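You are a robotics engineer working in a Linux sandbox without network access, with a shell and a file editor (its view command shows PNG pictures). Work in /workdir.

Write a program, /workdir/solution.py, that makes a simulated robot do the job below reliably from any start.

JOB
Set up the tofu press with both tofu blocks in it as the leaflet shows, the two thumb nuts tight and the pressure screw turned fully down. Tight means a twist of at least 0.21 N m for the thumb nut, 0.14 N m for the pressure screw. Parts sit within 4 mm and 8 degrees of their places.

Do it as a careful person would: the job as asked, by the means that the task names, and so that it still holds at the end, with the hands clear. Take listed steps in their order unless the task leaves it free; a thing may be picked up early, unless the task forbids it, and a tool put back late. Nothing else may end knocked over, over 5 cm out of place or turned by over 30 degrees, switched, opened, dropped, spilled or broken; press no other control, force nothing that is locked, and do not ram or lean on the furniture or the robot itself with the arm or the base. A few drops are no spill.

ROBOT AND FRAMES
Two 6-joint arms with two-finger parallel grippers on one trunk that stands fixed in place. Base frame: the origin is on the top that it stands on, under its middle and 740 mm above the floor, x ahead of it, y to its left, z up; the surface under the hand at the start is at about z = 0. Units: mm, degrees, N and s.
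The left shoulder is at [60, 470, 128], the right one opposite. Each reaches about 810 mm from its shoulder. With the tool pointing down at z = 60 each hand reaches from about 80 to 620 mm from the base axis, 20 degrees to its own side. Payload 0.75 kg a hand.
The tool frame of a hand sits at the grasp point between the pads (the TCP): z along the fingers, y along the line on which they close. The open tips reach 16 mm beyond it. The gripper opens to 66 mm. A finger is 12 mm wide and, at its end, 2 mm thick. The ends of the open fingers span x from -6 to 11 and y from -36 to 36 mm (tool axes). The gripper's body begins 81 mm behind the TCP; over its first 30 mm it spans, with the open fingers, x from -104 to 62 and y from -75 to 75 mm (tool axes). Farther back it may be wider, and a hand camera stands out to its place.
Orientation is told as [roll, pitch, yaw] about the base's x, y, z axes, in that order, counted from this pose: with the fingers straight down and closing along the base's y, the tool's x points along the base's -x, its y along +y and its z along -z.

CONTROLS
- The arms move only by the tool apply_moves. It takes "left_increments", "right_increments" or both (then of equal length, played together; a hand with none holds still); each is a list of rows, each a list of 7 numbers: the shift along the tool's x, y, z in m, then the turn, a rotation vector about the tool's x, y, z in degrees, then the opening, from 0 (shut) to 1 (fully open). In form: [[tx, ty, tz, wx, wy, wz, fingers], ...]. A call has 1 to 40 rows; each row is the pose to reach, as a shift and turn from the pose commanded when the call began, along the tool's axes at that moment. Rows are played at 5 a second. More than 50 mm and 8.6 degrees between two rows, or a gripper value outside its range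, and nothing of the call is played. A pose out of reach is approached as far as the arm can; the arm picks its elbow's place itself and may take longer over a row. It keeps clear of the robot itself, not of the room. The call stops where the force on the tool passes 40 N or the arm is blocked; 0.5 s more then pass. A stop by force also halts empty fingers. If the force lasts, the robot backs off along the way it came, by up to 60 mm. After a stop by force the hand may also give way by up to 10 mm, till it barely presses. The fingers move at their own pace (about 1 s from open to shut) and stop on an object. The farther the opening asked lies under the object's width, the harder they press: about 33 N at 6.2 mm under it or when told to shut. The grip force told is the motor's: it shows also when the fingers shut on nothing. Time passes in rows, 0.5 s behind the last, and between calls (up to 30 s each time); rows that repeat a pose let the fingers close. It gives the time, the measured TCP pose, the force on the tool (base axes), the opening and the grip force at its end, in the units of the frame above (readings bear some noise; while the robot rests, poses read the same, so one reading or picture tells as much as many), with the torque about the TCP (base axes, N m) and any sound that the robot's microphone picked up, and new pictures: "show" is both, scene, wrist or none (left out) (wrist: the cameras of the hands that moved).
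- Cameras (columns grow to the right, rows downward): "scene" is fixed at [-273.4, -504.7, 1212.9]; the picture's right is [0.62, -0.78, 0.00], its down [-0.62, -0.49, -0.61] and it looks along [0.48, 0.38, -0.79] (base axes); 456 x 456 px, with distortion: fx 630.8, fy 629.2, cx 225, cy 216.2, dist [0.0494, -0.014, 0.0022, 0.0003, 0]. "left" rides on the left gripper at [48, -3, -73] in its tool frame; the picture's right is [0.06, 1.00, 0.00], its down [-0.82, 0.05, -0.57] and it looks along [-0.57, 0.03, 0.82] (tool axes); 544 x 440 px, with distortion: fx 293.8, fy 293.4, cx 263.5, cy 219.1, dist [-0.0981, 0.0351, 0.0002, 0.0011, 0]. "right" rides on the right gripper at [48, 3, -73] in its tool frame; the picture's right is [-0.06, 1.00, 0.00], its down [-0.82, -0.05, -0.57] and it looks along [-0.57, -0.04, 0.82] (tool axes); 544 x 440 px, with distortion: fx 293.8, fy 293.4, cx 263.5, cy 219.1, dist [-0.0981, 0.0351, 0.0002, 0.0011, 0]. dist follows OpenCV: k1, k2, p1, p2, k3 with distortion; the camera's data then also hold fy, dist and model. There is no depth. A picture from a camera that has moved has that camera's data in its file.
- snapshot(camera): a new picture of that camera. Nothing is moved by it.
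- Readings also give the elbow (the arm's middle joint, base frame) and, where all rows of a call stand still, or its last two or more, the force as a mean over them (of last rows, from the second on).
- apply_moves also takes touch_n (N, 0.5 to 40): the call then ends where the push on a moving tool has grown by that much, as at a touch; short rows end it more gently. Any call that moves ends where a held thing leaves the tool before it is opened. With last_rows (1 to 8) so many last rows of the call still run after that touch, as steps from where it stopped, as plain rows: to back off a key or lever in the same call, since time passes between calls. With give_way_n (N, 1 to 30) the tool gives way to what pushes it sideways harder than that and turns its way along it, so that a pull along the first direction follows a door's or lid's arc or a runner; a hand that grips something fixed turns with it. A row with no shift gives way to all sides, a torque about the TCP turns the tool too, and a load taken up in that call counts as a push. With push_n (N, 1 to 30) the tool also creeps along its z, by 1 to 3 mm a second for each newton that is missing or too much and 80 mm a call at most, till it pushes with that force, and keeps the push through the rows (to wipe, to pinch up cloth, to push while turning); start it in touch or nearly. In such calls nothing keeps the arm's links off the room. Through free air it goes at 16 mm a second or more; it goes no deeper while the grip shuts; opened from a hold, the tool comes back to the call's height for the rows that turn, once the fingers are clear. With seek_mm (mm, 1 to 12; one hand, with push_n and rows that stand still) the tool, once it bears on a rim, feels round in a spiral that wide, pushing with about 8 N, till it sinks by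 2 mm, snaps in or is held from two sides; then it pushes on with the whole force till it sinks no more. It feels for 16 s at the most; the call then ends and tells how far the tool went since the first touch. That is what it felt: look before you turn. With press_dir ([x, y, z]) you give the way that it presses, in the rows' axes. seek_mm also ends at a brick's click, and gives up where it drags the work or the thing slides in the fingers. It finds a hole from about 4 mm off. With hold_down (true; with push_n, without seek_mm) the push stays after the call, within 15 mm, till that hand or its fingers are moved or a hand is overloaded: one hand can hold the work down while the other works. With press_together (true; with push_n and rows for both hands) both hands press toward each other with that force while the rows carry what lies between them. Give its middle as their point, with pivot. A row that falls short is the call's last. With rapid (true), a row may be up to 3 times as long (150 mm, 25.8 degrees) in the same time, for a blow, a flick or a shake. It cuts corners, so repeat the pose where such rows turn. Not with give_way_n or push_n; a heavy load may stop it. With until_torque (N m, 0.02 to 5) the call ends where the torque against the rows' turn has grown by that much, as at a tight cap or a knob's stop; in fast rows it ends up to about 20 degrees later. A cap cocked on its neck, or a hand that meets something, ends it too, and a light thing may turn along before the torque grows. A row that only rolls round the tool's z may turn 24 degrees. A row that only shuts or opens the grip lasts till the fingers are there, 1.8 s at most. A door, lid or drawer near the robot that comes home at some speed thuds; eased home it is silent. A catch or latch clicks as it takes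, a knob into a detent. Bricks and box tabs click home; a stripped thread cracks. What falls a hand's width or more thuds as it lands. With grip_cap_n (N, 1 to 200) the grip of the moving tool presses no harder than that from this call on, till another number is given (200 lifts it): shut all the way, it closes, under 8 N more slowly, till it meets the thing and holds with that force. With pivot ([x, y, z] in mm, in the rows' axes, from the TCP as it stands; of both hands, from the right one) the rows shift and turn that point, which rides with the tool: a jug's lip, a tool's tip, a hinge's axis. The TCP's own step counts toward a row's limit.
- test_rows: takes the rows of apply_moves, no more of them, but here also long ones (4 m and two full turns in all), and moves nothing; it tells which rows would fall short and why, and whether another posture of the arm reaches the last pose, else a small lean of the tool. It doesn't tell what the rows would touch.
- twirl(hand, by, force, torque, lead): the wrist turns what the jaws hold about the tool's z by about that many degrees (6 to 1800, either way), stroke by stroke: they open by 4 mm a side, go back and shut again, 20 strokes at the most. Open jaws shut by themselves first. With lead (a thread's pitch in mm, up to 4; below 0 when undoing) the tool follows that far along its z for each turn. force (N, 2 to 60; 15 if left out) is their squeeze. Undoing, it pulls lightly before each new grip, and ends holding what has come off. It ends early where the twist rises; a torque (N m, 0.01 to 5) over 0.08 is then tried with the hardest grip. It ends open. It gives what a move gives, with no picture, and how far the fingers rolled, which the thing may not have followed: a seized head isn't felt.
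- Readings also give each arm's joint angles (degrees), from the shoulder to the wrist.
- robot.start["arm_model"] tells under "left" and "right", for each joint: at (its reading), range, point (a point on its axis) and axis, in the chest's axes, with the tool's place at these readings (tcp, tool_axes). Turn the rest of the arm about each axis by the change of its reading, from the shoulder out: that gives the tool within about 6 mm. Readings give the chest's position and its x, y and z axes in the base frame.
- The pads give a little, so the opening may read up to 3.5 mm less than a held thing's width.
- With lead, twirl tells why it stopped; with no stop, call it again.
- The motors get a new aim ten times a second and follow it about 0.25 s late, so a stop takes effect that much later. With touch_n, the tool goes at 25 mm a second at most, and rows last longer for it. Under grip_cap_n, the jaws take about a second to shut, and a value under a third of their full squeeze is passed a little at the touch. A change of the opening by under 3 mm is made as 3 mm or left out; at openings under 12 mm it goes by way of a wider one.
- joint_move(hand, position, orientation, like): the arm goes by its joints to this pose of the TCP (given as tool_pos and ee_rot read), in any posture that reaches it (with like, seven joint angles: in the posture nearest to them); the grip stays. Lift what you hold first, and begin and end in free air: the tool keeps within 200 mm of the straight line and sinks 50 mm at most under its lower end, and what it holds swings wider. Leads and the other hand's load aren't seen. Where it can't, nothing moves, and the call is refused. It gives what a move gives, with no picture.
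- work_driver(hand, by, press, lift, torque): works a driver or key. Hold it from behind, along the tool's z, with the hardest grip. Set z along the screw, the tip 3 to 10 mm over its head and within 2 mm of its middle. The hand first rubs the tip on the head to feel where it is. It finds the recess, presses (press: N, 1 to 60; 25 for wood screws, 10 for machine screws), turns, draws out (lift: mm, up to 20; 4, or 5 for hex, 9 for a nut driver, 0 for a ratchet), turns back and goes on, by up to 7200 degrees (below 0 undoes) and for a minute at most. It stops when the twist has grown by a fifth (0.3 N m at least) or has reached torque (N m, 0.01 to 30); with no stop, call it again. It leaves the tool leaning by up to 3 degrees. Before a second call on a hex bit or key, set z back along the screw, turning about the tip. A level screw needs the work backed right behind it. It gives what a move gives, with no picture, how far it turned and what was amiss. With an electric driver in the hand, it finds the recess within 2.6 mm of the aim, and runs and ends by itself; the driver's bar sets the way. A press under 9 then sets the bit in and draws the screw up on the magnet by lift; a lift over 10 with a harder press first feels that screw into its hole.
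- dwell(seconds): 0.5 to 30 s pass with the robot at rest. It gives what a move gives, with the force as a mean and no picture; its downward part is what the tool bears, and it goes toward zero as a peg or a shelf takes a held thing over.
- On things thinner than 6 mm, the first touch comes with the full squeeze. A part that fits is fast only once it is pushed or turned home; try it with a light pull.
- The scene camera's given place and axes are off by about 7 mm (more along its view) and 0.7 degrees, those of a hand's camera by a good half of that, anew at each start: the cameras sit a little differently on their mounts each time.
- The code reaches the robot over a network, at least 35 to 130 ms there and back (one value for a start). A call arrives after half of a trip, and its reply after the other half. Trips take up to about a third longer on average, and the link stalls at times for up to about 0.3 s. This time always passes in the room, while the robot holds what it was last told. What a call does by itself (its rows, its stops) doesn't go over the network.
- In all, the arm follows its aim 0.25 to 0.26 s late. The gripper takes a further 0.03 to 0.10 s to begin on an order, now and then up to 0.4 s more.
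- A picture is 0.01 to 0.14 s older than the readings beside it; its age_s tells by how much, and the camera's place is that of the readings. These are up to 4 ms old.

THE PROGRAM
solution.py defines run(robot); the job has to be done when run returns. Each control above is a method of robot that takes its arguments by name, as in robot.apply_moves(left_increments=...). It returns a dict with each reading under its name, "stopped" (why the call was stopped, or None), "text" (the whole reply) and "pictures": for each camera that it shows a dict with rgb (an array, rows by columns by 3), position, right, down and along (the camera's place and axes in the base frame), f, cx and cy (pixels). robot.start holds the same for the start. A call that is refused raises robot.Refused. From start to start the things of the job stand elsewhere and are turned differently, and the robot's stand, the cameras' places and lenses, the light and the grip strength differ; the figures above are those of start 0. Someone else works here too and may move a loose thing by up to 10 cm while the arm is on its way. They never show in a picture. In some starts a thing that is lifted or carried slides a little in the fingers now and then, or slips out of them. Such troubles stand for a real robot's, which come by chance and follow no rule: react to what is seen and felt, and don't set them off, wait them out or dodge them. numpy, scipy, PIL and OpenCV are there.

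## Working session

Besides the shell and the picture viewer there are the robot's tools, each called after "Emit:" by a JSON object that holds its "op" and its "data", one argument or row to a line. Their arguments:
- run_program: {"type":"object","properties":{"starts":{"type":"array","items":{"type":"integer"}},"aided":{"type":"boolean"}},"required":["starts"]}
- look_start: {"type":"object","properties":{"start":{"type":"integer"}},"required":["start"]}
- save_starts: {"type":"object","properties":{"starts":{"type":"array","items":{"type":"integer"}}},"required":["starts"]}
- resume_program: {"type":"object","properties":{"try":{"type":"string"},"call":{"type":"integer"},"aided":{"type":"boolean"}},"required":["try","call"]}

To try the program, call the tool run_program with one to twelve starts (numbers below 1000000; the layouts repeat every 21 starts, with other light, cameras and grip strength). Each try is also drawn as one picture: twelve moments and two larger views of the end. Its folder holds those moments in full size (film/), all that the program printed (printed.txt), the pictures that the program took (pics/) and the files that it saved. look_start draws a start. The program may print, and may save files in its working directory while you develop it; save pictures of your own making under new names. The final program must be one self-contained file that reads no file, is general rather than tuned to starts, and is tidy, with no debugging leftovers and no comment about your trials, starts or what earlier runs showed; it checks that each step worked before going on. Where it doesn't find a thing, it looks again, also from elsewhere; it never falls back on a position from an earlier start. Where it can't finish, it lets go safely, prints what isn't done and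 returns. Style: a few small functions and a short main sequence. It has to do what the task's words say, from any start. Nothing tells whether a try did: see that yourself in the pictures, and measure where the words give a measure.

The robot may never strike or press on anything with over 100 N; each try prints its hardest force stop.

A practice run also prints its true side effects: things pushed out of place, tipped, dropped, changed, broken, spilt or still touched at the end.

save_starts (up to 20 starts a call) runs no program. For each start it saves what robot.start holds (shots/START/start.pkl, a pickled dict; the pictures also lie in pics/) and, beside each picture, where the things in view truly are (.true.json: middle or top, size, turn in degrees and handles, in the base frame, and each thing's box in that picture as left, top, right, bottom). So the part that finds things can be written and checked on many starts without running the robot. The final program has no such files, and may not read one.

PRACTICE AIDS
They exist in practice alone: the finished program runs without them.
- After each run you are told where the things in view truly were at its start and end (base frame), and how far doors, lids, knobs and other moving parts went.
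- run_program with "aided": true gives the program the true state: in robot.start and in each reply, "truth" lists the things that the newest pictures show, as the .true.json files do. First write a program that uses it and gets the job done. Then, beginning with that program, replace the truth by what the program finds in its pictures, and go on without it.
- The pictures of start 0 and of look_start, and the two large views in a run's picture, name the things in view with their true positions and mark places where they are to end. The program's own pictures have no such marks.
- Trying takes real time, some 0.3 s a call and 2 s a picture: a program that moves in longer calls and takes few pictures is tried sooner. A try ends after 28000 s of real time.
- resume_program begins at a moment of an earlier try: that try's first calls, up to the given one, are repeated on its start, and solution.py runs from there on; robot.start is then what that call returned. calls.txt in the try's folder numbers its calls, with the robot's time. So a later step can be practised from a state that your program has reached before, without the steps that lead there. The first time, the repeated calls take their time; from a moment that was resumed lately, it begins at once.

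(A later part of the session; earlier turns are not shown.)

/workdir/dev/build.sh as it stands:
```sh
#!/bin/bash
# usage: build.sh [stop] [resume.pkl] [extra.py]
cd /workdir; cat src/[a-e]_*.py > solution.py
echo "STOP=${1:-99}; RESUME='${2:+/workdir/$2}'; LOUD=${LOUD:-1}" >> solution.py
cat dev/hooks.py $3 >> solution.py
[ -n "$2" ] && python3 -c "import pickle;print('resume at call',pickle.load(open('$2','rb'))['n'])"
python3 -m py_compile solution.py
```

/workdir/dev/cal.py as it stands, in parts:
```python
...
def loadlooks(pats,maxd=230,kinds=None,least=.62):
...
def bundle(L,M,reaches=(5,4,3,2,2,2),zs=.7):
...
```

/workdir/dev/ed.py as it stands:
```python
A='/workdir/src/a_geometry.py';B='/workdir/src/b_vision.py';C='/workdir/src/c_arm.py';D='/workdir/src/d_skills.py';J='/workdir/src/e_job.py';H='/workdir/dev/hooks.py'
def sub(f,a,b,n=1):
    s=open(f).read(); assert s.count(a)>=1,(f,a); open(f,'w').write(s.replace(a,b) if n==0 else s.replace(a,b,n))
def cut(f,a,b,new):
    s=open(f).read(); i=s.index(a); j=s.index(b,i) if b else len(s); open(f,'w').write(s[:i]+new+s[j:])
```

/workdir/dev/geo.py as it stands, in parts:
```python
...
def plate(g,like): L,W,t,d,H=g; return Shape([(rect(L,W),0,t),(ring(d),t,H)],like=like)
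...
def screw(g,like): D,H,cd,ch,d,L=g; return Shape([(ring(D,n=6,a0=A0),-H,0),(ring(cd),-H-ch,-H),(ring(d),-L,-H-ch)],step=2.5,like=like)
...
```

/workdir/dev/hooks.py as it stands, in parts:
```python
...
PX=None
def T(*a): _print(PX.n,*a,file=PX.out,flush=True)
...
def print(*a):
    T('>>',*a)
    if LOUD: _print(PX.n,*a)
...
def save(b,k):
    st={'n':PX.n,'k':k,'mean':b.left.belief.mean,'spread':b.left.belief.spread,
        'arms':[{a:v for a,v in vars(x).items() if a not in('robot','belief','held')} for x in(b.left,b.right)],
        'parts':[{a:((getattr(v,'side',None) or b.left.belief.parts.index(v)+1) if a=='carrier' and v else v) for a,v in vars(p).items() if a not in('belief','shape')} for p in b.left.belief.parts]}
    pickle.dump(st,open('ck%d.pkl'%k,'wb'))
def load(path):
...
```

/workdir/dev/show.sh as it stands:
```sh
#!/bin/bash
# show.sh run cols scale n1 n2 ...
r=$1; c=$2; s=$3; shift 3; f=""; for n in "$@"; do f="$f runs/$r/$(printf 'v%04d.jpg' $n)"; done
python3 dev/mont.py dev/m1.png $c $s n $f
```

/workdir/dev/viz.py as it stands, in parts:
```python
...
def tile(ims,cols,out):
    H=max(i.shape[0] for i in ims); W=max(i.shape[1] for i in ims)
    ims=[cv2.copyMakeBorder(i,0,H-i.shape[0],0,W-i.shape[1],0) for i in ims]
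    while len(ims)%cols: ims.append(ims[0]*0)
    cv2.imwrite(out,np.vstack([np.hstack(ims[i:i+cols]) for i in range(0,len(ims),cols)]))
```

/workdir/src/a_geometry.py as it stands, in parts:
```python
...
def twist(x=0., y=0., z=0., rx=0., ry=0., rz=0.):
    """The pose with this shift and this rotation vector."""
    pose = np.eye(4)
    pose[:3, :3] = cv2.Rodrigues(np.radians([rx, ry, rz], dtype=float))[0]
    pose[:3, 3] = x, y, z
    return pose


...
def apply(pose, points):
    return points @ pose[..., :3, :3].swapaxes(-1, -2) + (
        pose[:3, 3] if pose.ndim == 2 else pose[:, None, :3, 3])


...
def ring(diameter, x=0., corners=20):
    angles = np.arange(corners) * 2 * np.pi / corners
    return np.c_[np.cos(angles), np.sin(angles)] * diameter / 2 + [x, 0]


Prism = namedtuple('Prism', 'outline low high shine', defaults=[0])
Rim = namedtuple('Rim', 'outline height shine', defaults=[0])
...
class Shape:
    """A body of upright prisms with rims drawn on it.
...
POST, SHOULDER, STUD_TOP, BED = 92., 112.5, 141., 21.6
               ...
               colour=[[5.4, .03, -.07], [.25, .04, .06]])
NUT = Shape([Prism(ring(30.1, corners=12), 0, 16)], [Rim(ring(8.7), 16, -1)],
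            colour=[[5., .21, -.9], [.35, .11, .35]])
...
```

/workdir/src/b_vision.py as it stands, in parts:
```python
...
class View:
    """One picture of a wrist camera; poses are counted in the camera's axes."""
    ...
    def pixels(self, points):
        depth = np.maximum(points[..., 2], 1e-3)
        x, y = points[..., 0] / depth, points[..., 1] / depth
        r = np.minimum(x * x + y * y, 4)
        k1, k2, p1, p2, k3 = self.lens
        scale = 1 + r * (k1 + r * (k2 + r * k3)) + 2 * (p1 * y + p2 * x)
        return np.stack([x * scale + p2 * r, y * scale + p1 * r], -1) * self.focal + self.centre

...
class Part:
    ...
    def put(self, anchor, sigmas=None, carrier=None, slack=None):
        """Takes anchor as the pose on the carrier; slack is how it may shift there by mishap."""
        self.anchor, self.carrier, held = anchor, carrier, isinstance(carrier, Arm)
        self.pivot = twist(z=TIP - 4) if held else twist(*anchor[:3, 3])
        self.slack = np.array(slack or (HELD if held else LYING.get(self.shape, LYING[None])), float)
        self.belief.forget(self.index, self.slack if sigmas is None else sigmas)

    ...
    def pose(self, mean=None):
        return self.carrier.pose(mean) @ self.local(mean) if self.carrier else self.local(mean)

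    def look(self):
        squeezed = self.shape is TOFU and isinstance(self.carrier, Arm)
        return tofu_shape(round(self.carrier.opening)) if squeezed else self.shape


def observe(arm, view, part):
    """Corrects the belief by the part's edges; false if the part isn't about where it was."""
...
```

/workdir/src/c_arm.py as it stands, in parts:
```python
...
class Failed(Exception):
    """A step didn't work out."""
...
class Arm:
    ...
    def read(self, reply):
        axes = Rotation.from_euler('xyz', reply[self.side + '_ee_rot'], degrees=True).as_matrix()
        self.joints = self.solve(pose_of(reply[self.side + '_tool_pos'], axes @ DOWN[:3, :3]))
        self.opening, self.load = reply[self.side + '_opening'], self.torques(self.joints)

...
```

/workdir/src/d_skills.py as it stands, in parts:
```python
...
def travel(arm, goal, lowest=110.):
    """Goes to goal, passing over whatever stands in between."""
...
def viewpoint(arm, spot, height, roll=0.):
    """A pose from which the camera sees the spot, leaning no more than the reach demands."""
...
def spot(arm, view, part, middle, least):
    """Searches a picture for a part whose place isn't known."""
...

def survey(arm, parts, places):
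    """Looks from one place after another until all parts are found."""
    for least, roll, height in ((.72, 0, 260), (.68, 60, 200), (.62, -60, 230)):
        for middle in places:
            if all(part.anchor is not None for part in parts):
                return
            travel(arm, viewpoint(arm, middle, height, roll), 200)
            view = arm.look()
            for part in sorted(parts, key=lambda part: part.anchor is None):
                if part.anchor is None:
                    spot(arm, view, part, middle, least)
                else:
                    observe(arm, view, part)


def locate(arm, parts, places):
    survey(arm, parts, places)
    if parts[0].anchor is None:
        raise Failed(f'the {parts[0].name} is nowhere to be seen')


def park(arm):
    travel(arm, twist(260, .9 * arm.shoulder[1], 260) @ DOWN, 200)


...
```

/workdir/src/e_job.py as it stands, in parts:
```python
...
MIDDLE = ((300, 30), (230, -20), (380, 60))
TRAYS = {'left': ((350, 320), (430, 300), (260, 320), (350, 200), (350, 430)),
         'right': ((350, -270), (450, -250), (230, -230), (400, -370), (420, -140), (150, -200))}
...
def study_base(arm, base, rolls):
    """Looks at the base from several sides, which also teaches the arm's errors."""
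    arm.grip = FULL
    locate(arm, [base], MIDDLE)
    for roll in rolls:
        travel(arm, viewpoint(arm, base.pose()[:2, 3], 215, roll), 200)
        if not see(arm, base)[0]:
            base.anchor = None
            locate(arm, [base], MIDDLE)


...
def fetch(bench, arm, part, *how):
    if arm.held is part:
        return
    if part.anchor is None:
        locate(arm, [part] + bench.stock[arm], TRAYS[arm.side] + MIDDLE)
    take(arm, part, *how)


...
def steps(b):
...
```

View /workdir/dev/m1.png

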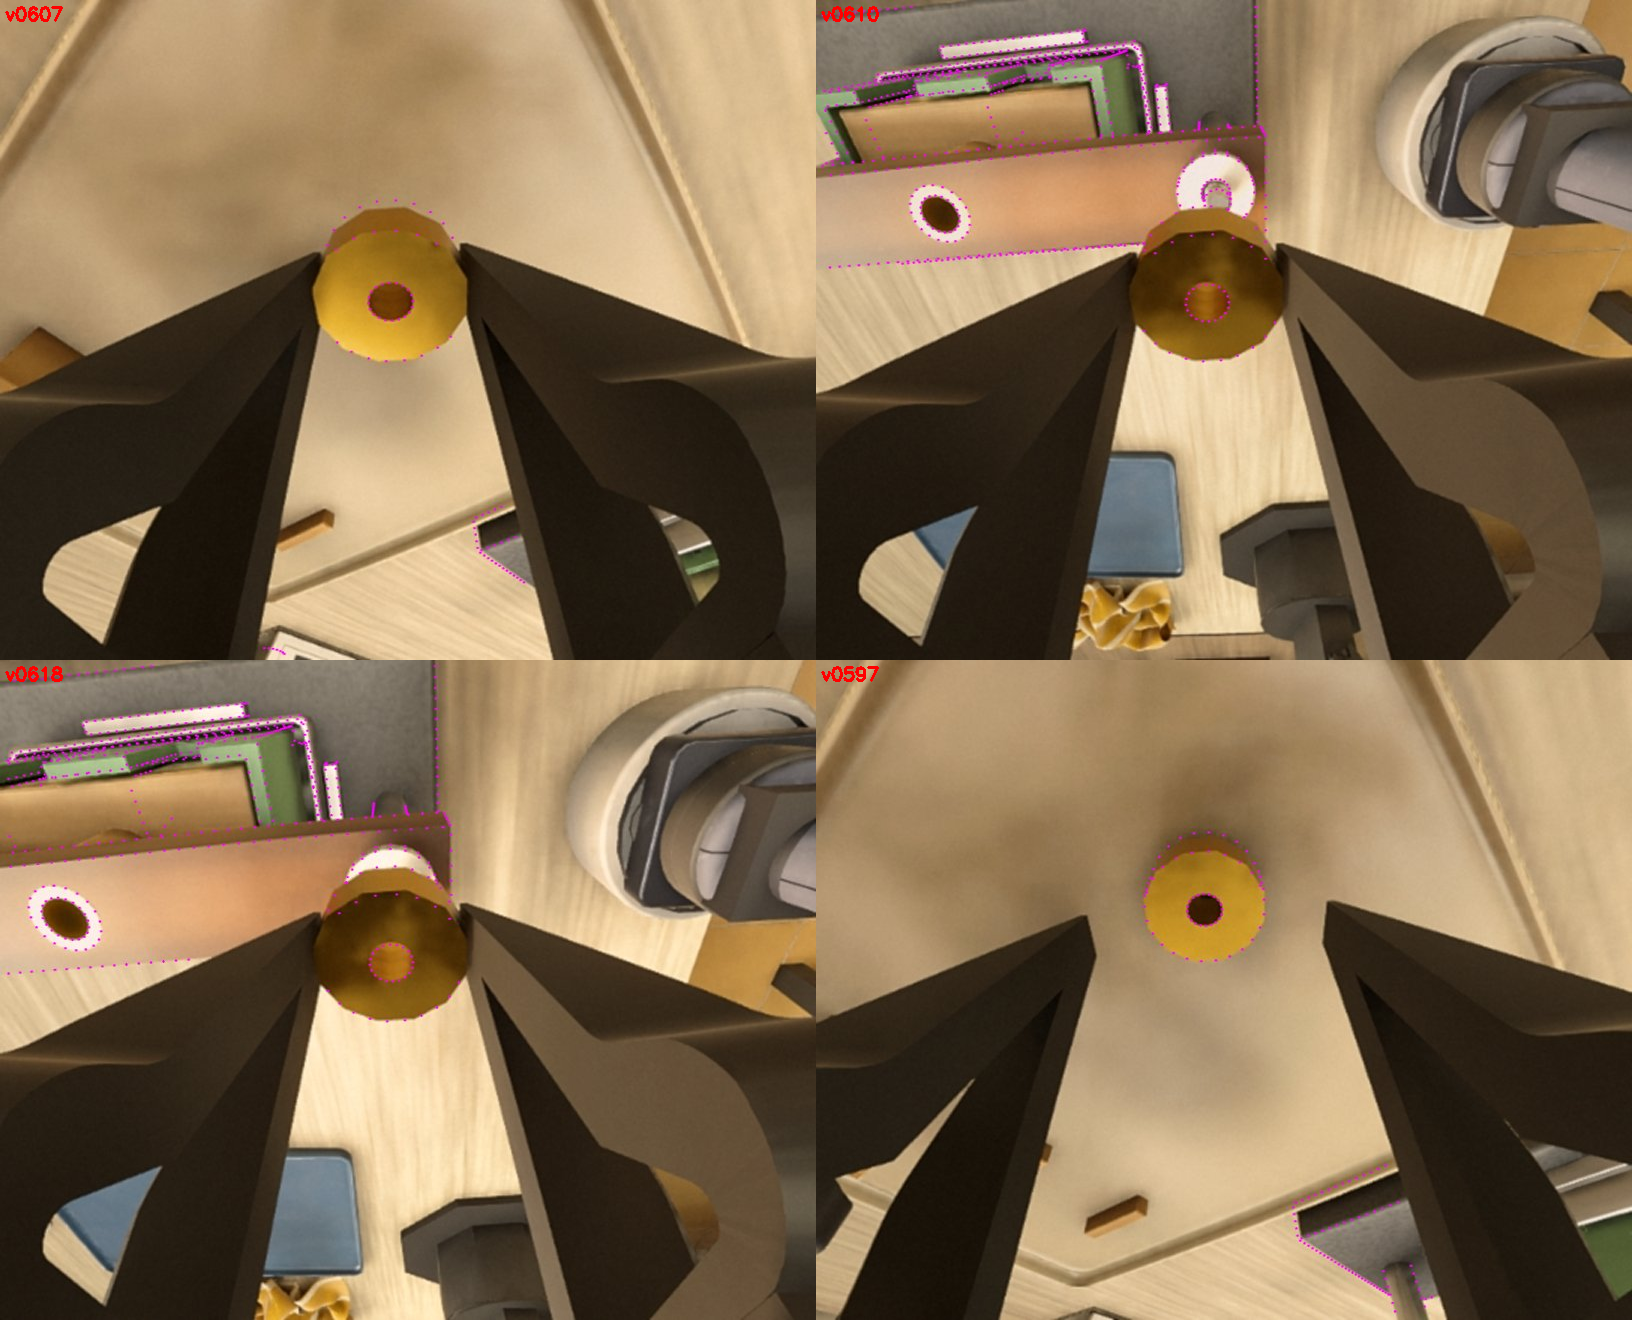

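```bash
cd /workdir; cat dev/cal.py; cat dev/c2.py | head -40; cat dev/viz.py
```

```text
import pickle,glob,sys
for f in sorted(glob.glob('/workdir/src/[a-d]_*.py')): exec(open(f).read())
exec(open('/workdir/dev/viz.py').read())
from scipy.spatial import cKDTree
np.set_printoptions(precision=2,suppress=True,linewidth=200)
KIND={'tofu press base':'BASE','drip pan':'PAN','tofu mold':'MOLD','tofu block':'TOFU','pressing plate':'PLATE','cross bar':'BAR','nylon washer':'WASHER','thumb nut':'NUT'}
MINE={'base':'BASE','drip pan':'PAN','mold':'MOLD','tofu block':'TOFU','pressing plate':'PLATE','cross bar':'BAR','washer':'WASHER','thumb nut':'NUT','pressure screw':'SCREW','screw holder':'HOLDER'}
def loadlooks(pats,maxd=230,kinds=None,least=.62):
    L=[]
    for pat in pats:
        for f in sorted(glob.glob('/workdir/runs/%s.pkl'%pat)):
            o=pickle.load(open(f,'rb')); o['f']=f[14:]; v=View(o['pic']); v.mask_fingers(o['mount'],o['opening']); o['v']=v
            o['held']=[(MINE[n],inv(o['cam'])@T) for n,T,h in o['parts'] if h]
            o['things']=[]; offs=[]
            for t in o['truth']:
                k=KIND.get(t['name'])
                if k is None or t['tilt']>0: continue
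                T=twist(*t['centre'][:2],t['foot_top_z'][0],rz=t['yaw'])
                if any(h and MINE[n]==k and norm((P-T)[:2,3])<30 for n,P,h in o['parts']): continue
                o['things'].append((k,T,(f[:25],k,*t['centre'],t['yaw'])))
                offs+=[(norm((T-o['cam'])[:3,3]),(T-P)[:3,3]) for n,P,h in o['parts'] if MINE[n]==k and norm((P-T)[:2,3])<12]
            if offs and any(norm((T-o['cam'])[:3,3])<maxd and (kinds is None or k in kinds) for k,T,_ in o['things']):
                def score(c):
                    into=inv(c); r=[]
                    for k,T,key in o['things']:
                        s=globals()[k].seen_from(into@T,[(globals()[k2],into@T2) for k2,T2,key2 in o['things'] if key2!=key]+[(globals()[k2],T2) for k2,T2 in o['held']])
                        n=v.free[v.cells(apply(into@T,s.points))].sum()
                        if n>10 and norm((into@T)[:3,3])<330: r.append((v.rate(s,(into@T)[None],2)[0],n))
                    return np.average([a for a,n in r],weights=[n for a,n in r]) if r else 0
                sc,c=max([(score(c),c) for c in [twist(d[0],d[1],0)@o['cam'] for _,d in offs]],key=lambda a:a[0]); v.edge_maps.cache_clear()
                o['cam0']=o['cam'].copy(); o['cam']=c; o['score']=sc
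                if sc>least: L.append(o)
    return L
def bundle(L,M,reaches=(5,4,3,2,2,2),zs=.7):
    gi={};g=[];sg=[]
    for k,(fn,p,s) in M.items(): gi[k]=np.arange(len(g),len(g)+len(p)); g+=list(p); sg+=list(s)
    ii={}
    for o in L:
        for k,T,key in o['things']:
            if key not in ii: ii[key]=np.arange(len(g),len(g)+4); g+=[0]*4; sg+=[5,5,.01,5] if k=='HOLDER' else [.3,.3,.1 if T[2,3]<30 else .3,.3]
        o['i']=np.arange(len(g),len(g)+6); g+=[0]*6; sg+=[2,2,zs,.3,.3,.3]
    g=np.array(g,float); g0=g.copy(); sg=np.array(sg,float)
    def cam(o,g): c=twist(*o['cam'][:3,3]); return c@twist(*g[o['i']])@inv(c)@o['cam']
    def pose(T,key,g): x,y,z,r=g[ii[key]]; return T@twist(x,y,z,rz=r)
    for reach in reaches:
        sh={k:(M[k][0](*g[gi[k]]) if k in M else globals()[k]) for k in MINE.values()}
        dS={k:[M[k][0](*(g[gi[k]]+.002*e)) for e in np.eye(len(gi[k]))] for k in M}
        H=np.diag(1/sg**2); b=(g0-g)/sg**2; stat={}
        for o in L:
            v=o['v']; into=inv(cam(o,g)); o['draw']=[]
            for k,T,key in o['things']:
                P=into@pose(T,key,g)
                if norm(P[:3,3])>330: continue
                cov=[(sh[k2],into@pose(T2,key2,g)) for k2,T2,key2 in o['things'] if key2!=key]+[(sh[k2],T2) for k2,T2 in o['held']]
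                s=sh[k].seen_from(P,cov); ok=v.free[v.cells(apply(P,s.points))]>0
                if ok.sum()<8: continue
                pts,tan=s.points[ok],s.tangents[ok]; px=v.pixels(apply(P,pts)); nr=unit(v.pixels(apply(P,pts+.1*tan))-px)[:,::-1]*[1,-1]
                off,con=v.edge_offsets(px,nr,s.doubts[ok],reach); idx=list(o['i'])+list(ii[key]); J=[]
                for j in idx:
                    g2=g.copy(); g2[j]+=.01; J.append(((v.pixels(apply(inv(cam(o,g2))@pose(T,key,g2),pts))-px)*nr).sum(1)/.01)
                if k in M:
                    for s2 in dS[k]:
                        s2=s2.seen_from(P); d,n=cKDTree(np.c_[s2.points,s2.tangents]).query(np.c_[pts,tan])
                        J.append(((v.pixels(apply(P,pts+np.where(d[:,None]<.02,s2.points[n]-pts,0)))-px)*nr).sum(1)/.002)
                    idx+=list(gi[k])
                J=np.array(J).T; w=np.minimum(con/.08,1)**2/(1+(off/(reach/2.5))**2); w=w/.4**2/(1+w.sum()/50)
                H[np.ix_(idx,idx)]+=J.T*w@J; b[idx]+=J.T*w@off; stat.setdefault(k,[]).append(np.mean((con>.06)&(abs(off)<1)))
                o['draw'].append((px,nr,off,con))
        g=g+np.linalg.solve(H,b)
    sd=np.sqrt(np.diag(inv(H)))
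    for k in M: print(k,g[gi[k]],'+-',sd[gi[k]])
    print({k:(len(s),round(np.mean(s),2)) for k,s in stat.items()})
    print({k:g[i] for k,i in ii.items() if 'HOLDER' in k})
    for o in L: o['fit']=cam(o,g); o['dz']=g[o['i']][2]
    return g
def pic(o,z=2.,box=None):
    im=cv2.resize(o['pic']['rgb'][:,:,::-1],None,fx=z,fy=z,interpolation=cv2.INTER_CUBIC)
    for px,nr,off,con in o['draw']:
        for p,d,c in zip(px,off,con): cv2.circle(im,tuple(np.round(((p+.5)*z-.5)*16).astype(int)),20,(255,0,255) if abs(d)<1 and c>.06 else (0,200,0),-1,cv2.LINE_AA,4)
    if box: im=im[int(box[1]*z):int(box[3]*z),int(box[0]*z):int(box[2]*z)].copy()
    cv2.putText(im,o['f'],(5,20),0,.6,(0,0,255),2); return im
exec(open('/workdir/dev/cal.py').read())
L=loadlooks(['017_start1/l0[23]*','019_start1/l0*','020_start1/l04[12]*','025_start1/l0499','025_start1/l050*','025_start1/l0511'],330,least=.58); print(len(L),[o['f'][-8:-4] for o in L])
for o in L:
    h=[T for n,T,_ in o['parts'] if n=='screw holder']
    if h: H=h[0]
for o in L:
    o['things'].append(('HOLDER',twist(430,-266,4,rz=heading(H[:3,0])),('HOLDER',)))
M={'HOLDER':(lambda l,w,h,d:Shape([Prism(rect(l,w),0,h)],[Rim(ring(d),h,-1)]),[46,46,24,14],[5,5,5,3]),
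'PLATE':(lambda l,w,lo,h,d,top:Shape([Prism(rect(l,w),lo,h),Prism(ring(d),h,top)]),[102,58,0,9,25.5,30],[2,2,1,2,2,2]),
'BAR':(lambda l,w,lo,h,d1,d2,d3,z2:Shape([Prism(rect(l,w),lo,h)],[Rim(ring(d1,POST),h,-1),Rim(ring(d1,-POST),h,-1),Rim(ring(d2),z2),Rim(ring(d3),z2,-1)]),[216,32,0,16,9.4,20.3,13.2,16],[1,1,1,1,1,1,1,1]),
'WASHER':(lambda d,h,e:Shape([Prism(ring(d),0,h,1)],[Rim(ring(e),h,-1)]),[24,4,8.8],[1,.5,1]),
'NUT':(lambda d,h,e:Shape([Prism(ring(d),0,h)],[Rim(ring(e),h,-1)]),[30,16,8.7],[1,.5,1]),
}
bundle(L,M,(9,8,6,5,4,3,3,3,2),1.5)
print(np.array([o['dz'] for o in L]))
pickle.dump([(o['f'],pic(o,1.3)) for o in L],open('dev/c2.pkl','wb'))
def draw(arm,view,parts,z=2,extra=()):
    im=cv2.resize(np.clip(view.image**(1/2.2)*255,0,255).astype(np.uint8)[:,:,::-1],None,fx=z,fy=z,interpolation=cv2.INTER_CUBIC)
    into=inv(arm.camera())
    for sh,T,col in [(p.look(),p.pose(),(255,0,255)) for p in parts if p.anchor is not None]+[(s,T,(0,200,0)) for s,T in extra]:
        M=into@T; P=apply(M,sh.seen_from(M).points); ok=view.free[view.cells(P)]>0
        for o in parts:
            if o.anchor is not None and o.look() is not sh:
                N=inv(into@o.pose()); ok&=~o.shape.hides(N[:3,3],apply(N,P))
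        for p in view.pixels(P[ok]): cv2.circle(im,tuple(np.round(((p+.5)*z-.5)*16).astype(int)),int(7*z),col,-1,cv2.LINE_AA,4)
    return im
def tile(ims,cols,out):
    H=max(i.shape[0] for i in ims); W=max(i.shape[1] for i in ims)
    ims=[cv2.copyMakeBorder(i,0,H-i.shape[0],0,W-i.shape[1],0) for i in ims]
    while len(ims)%cols: ims.append(ims[0]*0)
    cv2.imwrite(out,np.vstack([np.hstack(ims[i:i+cols]) for i in range(0,len(ims),cols)]))
```

```bash
cd /workdir; cat > dev/nutc.py <<'E'
exec(open('/workdir/dev/cal.py').read())
ims=[]
for f in sorted(glob.glob('runs/031_start1/l*.pkl')):
    o=pickle.load(open(f,'rb')); v=View(o['pic']); into=inv(o['cam'])
    for t in o['truth']:
        if t['name']=='thumb nut':
            c=np.array(t['centre'],float); p=apply(into,c)
            if p[2]<20: continue
            u=v.pixels(p); d=o['cam'][:3,3]-c; el=np.degrees(np.arcsin(d[2]/norm(d)))
            if 30<u[0]<514 and 30<u[1]<410 and el<52:
                r=int(28*294/p[2])+4; x,y=int(u[0]),int(u[1])
                im=np.pad(o['pic']['rgb'],((100,100),(100,100),(0,0)))[y+100-r:y+100+r,x+100-r:x+100+r,::-1]
                im=cv2.resize(im,(300,300),interpolation=cv2.INTER_CUBIC); cv2.putText(im,'%s %d'%(f[-8:-4],el),(3,15),0,.5,(0,0,255),1); ims.append(im)
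print(len(ims)); tile(ims[:15],5,'dev/m1.png')
E
python3 dev/nutc.py; python3 - <<'E'
import json,glob
d=json.load(open(glob.glob('/workdir/shots/1/pics/*right.true.json')[0]))
for t in (d if isinstance(d,list) else d['things']):
    if 'nut' in t['name'] or 'screw' in t['name']: print(t)
E
```

```text
14
{'name': 'thumb nut', 'centre': [377.0, -181.0, 12.0], 'size': [30.0, 30.0, 16.0], 'yaw': 116.0, 'tilt': 0, 'foot_top_z': [4.0, 20.0], 'box': [231, 131, 262, 165]}
{'name': 'thumb nut', 'centre': [275.0, -237.0, 12.0], 'size': [30.0, 30.0, 16.0], 'yaw': 100.0, 'tilt': 0, 'foot_top_z': [4.0, 20.0], 'box': [146, 17, 187, 58]}
{'name': 'pressure screw', 'centre': [386.0, -313.0, 24.0], 'size': [40.0, 40.0, 57.0], 'yaw': -99.0, 'tilt': 90, 'foot_top_z': [4.0, 44.0], 'box': [91, 151, 152, 182]}
```

View /workdir/dev/m1.png

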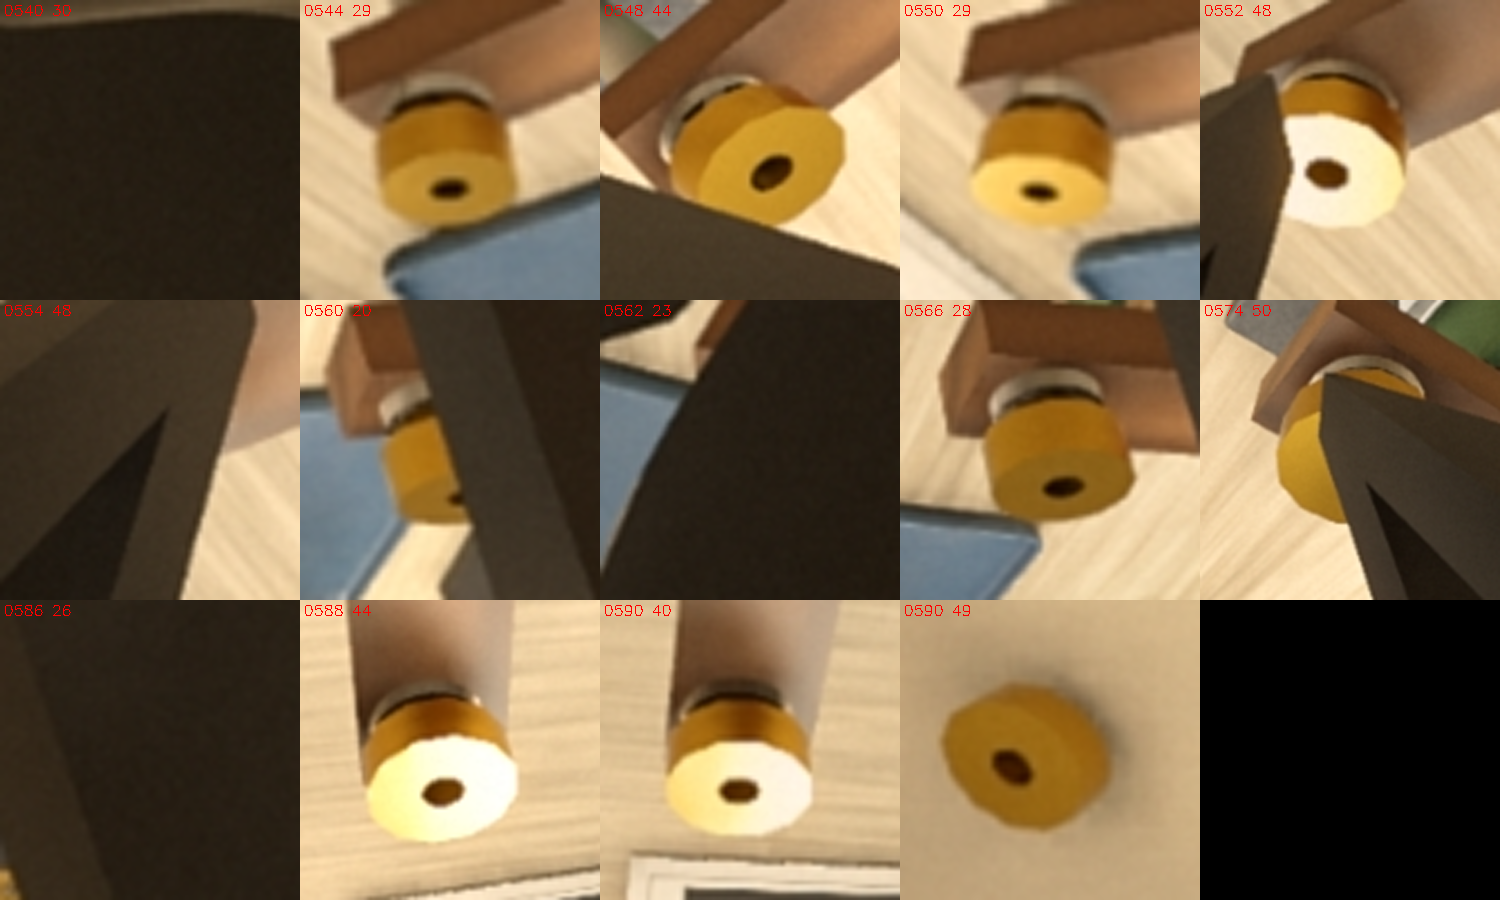

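```bash
cd /workdir; cat > dev/c3.py <<'E'
exec(open('/workdir/dev/cal.py').read())
NUT=Shape([Prism(ring(30.1,corners=12),4,16)],[Rim(ring(8.7),16)],colour=NUT.colour)
L=loadlooks(['031_start1/l054[046]','031_start1/l05[569]*','031_start1/l0588','020_start1/l04[12]*','021_start1/l04[012]*'],230,kinds=['NUT'],least=.55); print(len(L),[o['f'][-8:-4] for o in L])
M={'NUT':(lambda d,lo,h,e:Shape([Prism(ring(d,corners=12),lo,h)],[Rim(ring(e),h)]),[30,4,16,8.7],[1,2,.05,1])}
bundle(L,M,(5,4,3,3,3,2),1.5)
E
python3 dev/c3.py 2>&1 | tail
```

```text
8 ['0552', '0556', '0592', '0595', '0597', '0588', '0417', '0419']
NUT [30.33  4.96 16.01  8.82] +- [0.07 0.14 0.05 0.05]
{'BASE': (7, np.float64(0.79)), 'PAN': (4, np.float64(0.93)), 'MOLD': (5, np.float64(0.91)), 'TOFU': (1, np.float64(1.0)), 'PLATE': (3, np.float64(0.78)), 'BAR': (4, np.float64(0.94)), 'WASHER': (2, np.float64(0.52)), 'NUT': (8, np.float64(0.95))}
{}
```

```bash
cd /workdir; python3 - <<'E'
exec(open('dev/ed.py').read())
sub(A,"NUT = Shape([Prism(ring(30.1, corners=12), 0, 16)], [Rim(ring(8.7), 16, -1)],","NUT = Shape([Prism(ring(30.3, corners=12), 5, 16), Prism(ring(15), 0, 5)], [Rim(ring(8.8), 16)],")
cut(D,"def survey(","def park(",'''def locate(arm, wanted, places, others=()):
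    """Looks from one place after another until the wanted part is found, noting others on the way."""
    for least, roll, height in ((.72, 0, 260), (.68, 60, 200), (.62, -60, 230)):
        for middle in places:
            travel(arm, viewpoint(arm, middle, height, roll), 200)
            view = arm.look()
            for part in sorted(dict.fromkeys([wanted, *others]), key=lambda part: part.anchor is None):
                if part.anchor is None:
                    spot(arm, view, part, middle, least if part is wanted else .72)
                elif not part.carrier:
                    observe(arm, view, part)
            if wanted.anchor is not None:
                return
    raise Failed(f'the {wanted.name} is nowhere to be seen')


''')
sub(J,"locate(arm, [base], ","locate(arm, base, ",0)
sub(J,"locate(arm, [part] + bench.stock[arm], TRAYS[arm.side] + MIDDLE)","locate(arm, part, TRAYS[arm.side] + MIDDLE, bench.stock[arm])")
E
cat > dev/e9.py <<'E'
def zs(name):
    t=[t for t in PX.truth if name in t['name']]; return [(u['centre'],u['yaw'],u['tilt']) for u in t]
_see=see
def see(arm,*p):
    r=_see(arm,*p); T('>>   truth',str([zs('screw'),zs('nut'),zs('plate'),zs('base')]).replace('.0','')); return r
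def after(b):
    arm=b.right; S=steps(b)
    b.screw.put(b.holder.pose()@twist(z=53.5),(1,1,1,1,1,1))
    b.bar.put(twist(z=SHOULDER),(.5,.5,.3,.1,.1,.3),b.base,(.3,.3,.1,.1,.1,.3))
    b.plate.put(twist(z=48),(.5,.5,.3,.1,.1,.3),b.mold,(.3,.3,.1,.1,.1,.3))
    for w,s in zip(b.washers,(1,-1)): w.put(twist(s*POST,0,16),(.3,.3,.1,.1,.1,.1),b.bar,(.3,.3,.1,.1,.1,.3))
    b.nuts[0].put(twist(POST,0,20),(.3,.3,.1,.1,.1,10),b.bar,(.3,.3,.1,.1,.1,.3))
    for k in (11,13):
        save(b,40+k); print('== step',k); S[k][1]()
E
LOUD=0 dev/build.sh 10 runs/027_start1/ck32.pkl dev/e9.py; grep -c . runs/031_start1/calls.txt; tail -3 runs/027_start1/calls.txt | cut -c1-100; python3 -c "
import pickle;print(pickle.load(open('runs/027_start1/ck32.pkl','rb'))['k'])"
```

```text
resume at call 538
618
536 757.7 s apply_moves
537 760.1 s apply_moves
538 760.1 s snapshot
32
```

Emit:
{"op": "resume_program", "data": {
  "try": "027_start1",
  "call": 538,
  "aided": true
}}

```text
start 1: the program ran to its end; ended at 1051 s after 206 calls; force stops 0; side effects: none; picture: runs/032_start1/film.png
truly, at the start (base frame, mm): tofu press base middle [340.0, 75.0, 71.0], turned -12.0 degrees; drip pan middle [263.0, 399.0, 14.0], turned -94.0 degrees; tofu mold middle [366.0, 416.0, 35.0], turned -94.0 degrees; tofu block middle [355.0, 303.0, 24.0], turned 139.0 degrees; tofu block middle [458.0, 341.0, 24.0], turned -94.0 degrees; pressing plate middle [250.0, -147.0, 19.0], turned -78.0 degrees; cross bar middle [326.0, -201.0, 12.0], turned -89.0 degrees; nylon washer middle [423.0, -129.0, 15.0], turned -89.0 degrees; nylon washer middle [424.0, -189.0, 15.0], turned -89.0 degrees; thumb nut middle [377.0, -181.0, 12.0], turned 116.0 degrees; thumb nut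 middle [275.0, -237.0, 12.0], turned 100.0 degrees; pressure screw middle [386.0, -313.0, 24.0], turned -99.0 degrees; beige prep tray middle [359.0, -200.0, 15.0], turned -89.0 degrees; blue prep tray middle [358.0, 383.0, 6.0], turned -94.0 degrees; tofu press leaflet middle [643.0, 184.0, 133.0], turned -88.0 degrees
truly, at the end (base frame, mm): tofu press base middle [234.0, -9.0, 71.0], turned 1.0 degrees; drip pan middle [235.0, -9.0, 32.0], turned 1.0 degrees; tofu mold middle [238.0, -11.0, 57.0], turned 1.0 degrees; tofu block middle [264.0, -10.0, 54.0], turned -180.0 degrees; pressing plate middle [239.0, -10.0, 89.0], turned 0.0 degrees; cross bar middle [235.0, -9.0, 120.0], turned -179.0 degrees; nylon washer middle [326.0, -8.0, 130.0], turned -52.0 degrees; nylon washer middle [143.0, -11.0, 130.0], turned -31.0 degrees; thumb nut middle [326.0, -8.0, 140.0], turned 112.0 degrees; thumb nut middle [142.0, -10.0, 140.0], turned 123.0 degrees; pressure screw middle [238.0, -6.0, 143.0], turned -34.0 degrees; blue prep tray middle [358.0, 383.0, 6.0], turned -94.0 degrees; beige prep tray middle [359.0, -199.0, 15.0], turned -89.0 degrees; napkin middle [322.0, 614.0, 17.0], its own corners [[263.0, 677.0, 1.0], [244.0, 537.0, 1.0], [401.0, 548.0, 1.0], [384.0, 694.0, 1.0]], 25% lying open
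744 ); print('== step',k); S[k][1]()
                                      ~~~~~~~^^
  File "solution.py", line 1150, in <lambda>
    ('screw', lambda: fasten(b, b.screw, Place(on_bar, twist(z=16 + 14.5), 34.5), .14)),
                      ~~~~~~^^^^^^^^^^^^^^^^^^^^^^^^^^^^^^^^^^^^^^^^^^^^^^^^^^^^^^^^^^
  File "solution.py", line 1131, in fasten
    tighten(arm, part, place, torque)
    ~~~~~~~^^^^^^^^^^^^^^^^^^^^^^^^^^
  File "solution.py", line 1007, in tighten
    regrip(arm, part, place, 16)
    ~~~~~~^^^^^^^^^^^^^^^^^^^^^^
  File "solution.py", line 983, in regrip
    raise Failed(f'the {part.name} is not seen on its thread')
<run_path>.Failed: the pressure screw is not seen on its thread
```

```bash
cd /workdir; grep '>>' runs/032_start1/trace.txt | cut -c1-190 | grep -v truth | head -70; grep -E 'truth' runs/032_start1/trace.txt | tail -8 | cut -c1-170; tail -32 runs/032_start1/trace.txt | grep -v glide | cut -c1-170
```

```text
538 >> == end
538 >> == step 11
563 >> lowered 14.5 [ 0.5 -0.1 14.3] [ 0.4  0.2 -0.1]
568 >> lowered 1.5 [-0.9 -0.5  6.9] [0.1 0.6 0.1]
570 >> pull 0.2511352693135791 [-0.8 -3.1  6.2]
583 >> regrip [-0.5 -0.8  5.9] [ 0.4 -0.5 -2.1  0.2  0.1 -0. ]
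595 >> regrip [-0.5 -0.7  5.1] [ 0.8 -0.6 -2.7 -0.4  1.5 -0.4]
607 >> regrip [-0.5 -0.8  4.1] [ 1.4 -0.6 -3.9  0.6  0.6  0.2]
618 >> regrip [-0.6 -0.7  3.2] [ 0.1 -0.5 -1.5 -0.1  1.  -0. ]
631 >> regrip [-0.6 -0.6  2.3] [-0.2 -0.7 -3.2  0.2  0.4 -0.2]
643 >> regrip [-0.6 -0.5  1.1] [-0.2 -0.6 -1.   0.2  0.1  0.4]
654 >> regrip [-0.6 -0.5  0. ] [ 1.  -0.6 -1.9 -0.2  1.2  0.1]
657 >> moment 0.33
658 >> moment 0.45
663 >> thumb nut off [-1.   0.4 -0.1 -0.   0.   1. ]
663 >> == step 13
688 >> lowered 40.5 [ 0.6 -0.1 37.5] [-0.2 -0.1  0.1]
691 >> lowered 27.5 [ 0.6 -1.1 36.9] [0.4 0.1 0.1]
693 >> pull 5.230791318908388 [ 1.2  1.1 41.8]
703 >> lowered 40.5 [ 1.1 -0.2 39.8] [-0.1 -0.1 -0.1]
706 >> lowered 27.5 [ 0.3 -1.4 36.9] [0.4 0.5 0.2]
708 >> pull 3.5035678437242836 [ 2.5  1.3 39.4]
718 >> lowered 40.5 [ 0.4  0.1 37.5] [-0.4 -0.2  0.1]
721 >> lowered 27.5 [ 0.3 -1.1 36.9] [0.4 0.4 0.1]
723 >> pull 4.915697484228787 [ 1.9  0.3 40.6]
732 >> lowered 40.5 [-0.5 -0.1 40.8] [-0.  -0.   0.1]
736 >> lowered 27.5 [ 0.2 -0.7 36.5] [ 0.7 -0.  -0. ]
738 >> pull 0.6643621056874167 [ 4.   2.3 34.9]
689 >>   truth [[([238, -5, 157], 150, 9)], [([326, -8, 140], 112, 0), ([142, -10, 140], 123, 0)], [([239, -10, 89], 0, 0)], [([234, -9, 71], 1, 0)]]
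697 >>   truth [[([236, -3, 191], 151, 9)], [([326, -8, 140], 112, 0), ([142, -10, 140], 123, 0)], [([239, -10, 89], 0, 0)], [([234, -9, 71], 1, 0)]]
704 >>   truth [[([238, -5, 159], 150, 9)], [([326, -8, 140], 112, 0), ([142, -10, 140], 123, 0)], [([239, -10, 89], 0, 0)], [([234, -9, 71], 1, 0)]]
712 >>   truth [[([237, -1, 192], 150, 9)], [([326, -8, 140], 112, 0), ([142, -10, 140], 123, 0)], [([239, -10, 89], 0, 0)], [([234, -9, 71], 1, 0)]]
719 >>   truth [[([237, -5, 157], 150, 8)], [([326, -8, 140], 112, 0), ([142, -10, 140], 123, 0)], [([239, -10, 89], 0, 0)], [([234, -9, 71], 1, 0)]]
727 >>   truth [[([237, -3, 194], 150, 8)], [([326, -8, 140], 112, 0), ([142, -10, 140], 123, 0)], [([239, -10, 89], 0, 0)], [([234, -9, 71], 1, 0)]]
733 >>   truth [[([236, -5, 160], 150, 8)], [([326, -8, 140], 112, 0), ([142, -10, 140], 123, 0)], [([239, -10, 89], 0, 0)], [([234, -9, 71], 1, 0)]]
744 >>   truth [[([238, -6, 143], -34, 13)], [([326, -8, 140], 112, 0), ([142, -10, 140], 123, 0)], [([239, -10, 89], 0, 0)], [([234, -9, 71], 1, 0)]]
730 apply r [231.5   0.  199.8] F [ 2.7 10.4  2.7] M -0.07 op 39.1 33.1 
731 apply r [231.3  -1.  191.9] F [ 4.5 11.1  2.1] M -0.07 op 39.1 33.0 
732 apply r [230.6  -0.9 190.5] F [ 3.4  5.7 -1.6] M 0.04 op 39.1 32.7 
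732 >> lowered 40.5 [-0.5 -0.1 40.8] [-0.  -0.   0.1]
733    bias [-0.4  0.1 -0.4 -0.6  1.5  1.4  1.6 -1.7  1. ] [ 0.1 -0.5]
733    obs base True 0.00 0.99 0.69 105.00 0.99 0.69 105.00 shift [-0.  -0.2  0.  -0.   0.   0. ] at [235.6 -11.1   0.2]
733    obs cross bar True 0.00 0.80 0.74 160.00 0.82 0.74 160.00 shift [-0.  -0.   0.1  0.   0.  -0. ] at [236.  -10.5 112.4]
733    obs pressure screw True 0.00 0.60 0.68 45.00 0.72 0.68 45.00 shift [ 0. -0. -0.  0.  0. -0.] at [235.2 -10.2 183.6]
733 >>   truth [[([236, -5, 160], 150, 8)], [([326, -8, 140], 112, 0), ([142, -10, 140], 123, 0)], [([239, -10, 89], 0, 0)], [([234, -9, 71], 1, 0)]]
734 apply r [230.9  -0.6 186.9] F [ 3.6 10.   2.9] M -0.07 op 39.1 33.2 
735 apply r [231.1  -2.  186.7] F [1.5 3.9 0.5] M -0.02 op 39.1 32.8 
736 apply r [231.2  -1.9 186.6] F [1.7 6.2 8. ] M 0.02 op 39.1 32.6 
736 >> lowered 27.5 [ 0.2 -0.7 36.5] [ 0.7 -0.  -0. ]
737 apply r [234.8  -2.2 184.3] F [2.3 4.2 2.9] M 0.06 op 39.1 33.0 {'until_torque': 0.15}
738 apply r [234.9  -2.8 184.9] F [-3.6 -8.4 -3.4] M -0.05 op 39.1 33.3 
738 >> pull 0.6643621056874167 [ 4.   2.3 34.9]
739 apply r [234.8  -2.3 177. ] F [ 4.7 10.2  1.4] M -0.07 op 39.1 33.0 
740 apply r [234.6  -2.7 177.1] F [3.6 6.1 0.6] M 0.09 op 48.1 0.1 
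741 apply r [234.5  -2.8 177.3] F [2.5 6.6 0.7] M 0.03 op 48.1 0.0 
742 apply r [234.   -4.5 191.1] F [-2.7 -9.  -2.7] M 0.07 op 58.1 0.1 
743 apply r [234.8  -3.2 189.8] F [-0.6 -3.2 -1. ] M -0.05 op 58.1 0.0 
744    bias [-0.4  0.1 -0.4 -0.6  1.6  1.4  1.6 -1.7  0.9] [ 0.1 -0.5]
744    obs base True 1.00 0.68 0.69 104.00 0.91 0.70 108.00 shift [-0.6  0.5  0.1  0.   0.   0.1] at [235.  -10.5   0.3]
744    obs cross bar True 0.00 0.60 0.58 89.00 0.64 0.58 83.00 shift [ 0. -0.  0.  0. -0. -0.] at [235.  -11.3 112.6]
744    obs pressure screw False 1.00 0.00 0.31 64.00 0.49 0.56 62.00 shift [0. 0. 0. 0. 0. 0.] at [234.7 -11.7 170.1]
744 >>   truth [[([238, -6, 143], -34, 13)], [([326, -8, 140], 112, 0), ([142, -10, 140], 123, 0)], [([239, -10, 89], 0, 0)], [([234, -9, 71], 1, 0)]]
```

```bash
cd /workdir; ls runs/032_start1 | grep ^v06[6-9] | tr '\n' ' '; grep -E 'truth' runs/032_start1/trace.txt | awk '$1>663 && $1<690' | cut -c1-60; cat dev/mont.py
```

```text
v0663.jpg v0666.jpg v0668.jpg v0679.jpg v0682.jpg v0689.jpg v0697.jpg 666 >>   truth [[([427, -259, 37], 103, 0)], [([326, -8, 140
668 >>   truth [[([427, -259, 37], 103, 0)], [([326, -8, 140
679 >>   truth [[([426, -260, 74], 103, 1)], [([326, -8, 140
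682 >>   truth [[([236, -6, 195], 150, 10)], [([326, -8, 140
689 >>   truth [[([238, -5, 157], 150, 9)], [([326, -8, 140]
import sys,cv2,numpy as np
def mont(files,out,cols=3,scale=1.0,rot=False):
    ims=[]
    for f in files:
        im=cv2.imread(f)
        if rot: im=im[::-1,::-1].copy()
        im=cv2.resize(im,None,fx=scale,fy=scale,interpolation=cv2.INTER_CUBIC)
        cv2.putText(im,f.split('/')[-1][:-4],(5,20),0,.6,(0,0,255),2)
        ims.append(im)
    H=max(i.shape[0] for i in ims); W=max(i.shape[1] for i in ims)
    ims=[cv2.copyMakeBorder(i,0,H-i.shape[0],0,W-i.shape[1],0) for i in ims]
    while len(ims)%cols: ims.append(np.zeros_like(ims[0]))
    cv2.imwrite(out,np.vstack([np.hstack(ims[i:i+cols]) for i in range(0,len(ims),cols)]))
if __name__=='__main__':
    mont(sys.argv[5:],sys.argv[1],int(sys.argv[2]),float(sys.argv[3]),sys.argv[4]=='r')
```

```bash
cd /workdir; dev/show.sh 032_start1 3 .75 668 679 682 689 733 744; awk '$1>=668 && $1<=683' runs/032_start1/trace.txt | grep -v -E 'bias|truth' | cut -c1-150
```

```text
668    obs pressure screw True 0.00 0.62 0.78 62.00 0.67 0.77 64.00 shift [-0.1  0.2  0.5  0.5 -0.2 -0.7] at [ 426.6 -264.4   59.4]
668    obs screw holder True 0.00 0.84 0.80 55.00 0.98 0.79 54.00 shift [ 0.   0.   0.  -0.   0.   0.1] at [ 427.7 -265.6    5.5]
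669 apply r [ 432.8 -256.8   88.9] F [-0.6  0.   1.9] M 0.04 op 54.0 0.2 
669       glide 24.6 [ -3.5   1.  -21.1] [-0.4  0.6 -0.3] lag 1.2
670 apply r [ 432.  -256.6   85.7] F [0.6 0.  2.2] M -0.07 op 54.0 0.0 
670       glide 21.4 [ -2.7   0.7 -17.9] [-0.2  0.5  0.3] lag 1.7
671 apply r [ 431.4 -255.6   81.2] F [ 0.5 -0.3  2.6] M 0.04 op 54.0 0.0 
671       glide 18.1 [ -2.1  -0.3 -13.4] [-0.4  0.7 -0.2] lag 1.2
672 apply r [ 430.5 -255.9   74.9] F [2.7 0.6 1.6] M -0.06 op 54.0 0.1 
672       glide 13.5 [-1.3 -0.  -7.1] [-0.2  0.5  0. ] lag 0.0
673 apply r [ 430.3 -256.2   73.5] F [0.3 0.7 2.3] M -0.06 op 54.0 0.1 
673       glide 7.2 [-1.1  0.3 -5.7] [-0.3  0.6  0. ] lag 1.7
674 apply r [ 430. -255.   71.] F [0.9 0.  2.1] M -0.01 op 54.0 0.1 
674       glide 5.8 [-0.8 -0.9 -3.2] [-0.4  0.7  0.1] lag 1.5
675 apply r [ 428.6 -255.7   67.5] F [1.1 0.2 1.6] M 0.02 op 54.0 0.1 
675       glide 3.2 [ 0.6 -0.3  0.3] [-0.2  0.2  0.1] lag 0.6
676 apply r [ 428.7 -256.2   67.1] F [0.4 0.4 5.1] M 0.02 op 39.3 32.4 {'grip_cap_n': 200}
677 apply r [ 428.7 -256.2   67.1] F [1.7 1.1 5.1] M 0.01 op 39.3 33.1 {'grip_cap_n': 200}
678 apply r [ 427.9 -256.6  105. ] F [ 0.5 -0.8 -3.9] M 0.04 op 39.3 32.4 
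679    obs pressure screw True 0.00 0.58 0.71 46.00 0.59 0.72 46.00 shift [-0.1  0.1 -0.  -0.1 -0.   0. ] at [ 425.8 -265.2   97.3]
680 test every row is in reach
681 apply r [229.2  -2.3 225.7] F [ -3.7 -10.2  -5.9] M -0.02 op 39.3 33.2 
682    obs base True 0.00 0.96 0.69 140.00 0.96 0.69 140.00 shift [ 0.5 -0.4 -0.  -0.   0.   0.4] at [235.4 -11.1   0.2]
682    obs cross bar True 0.00 0.83 0.77 183.00 0.85 0.77 185.00 shift [ 0.  -0.1 -0.  -0.   0.1 -0.1] at [236.  -10.4 112.1]
682    obs pressure screw True 0.00 0.64 0.70 45.00 0.62 0.72 47.00 shift [-0. -0. -0.  0.  0.  0.] at [233.9 -11.5 219. ]
683 apply r [232.   -0.1 208.2] F [0.2 1.2 3.2] M -0.04 op 39.3 32.8 
```

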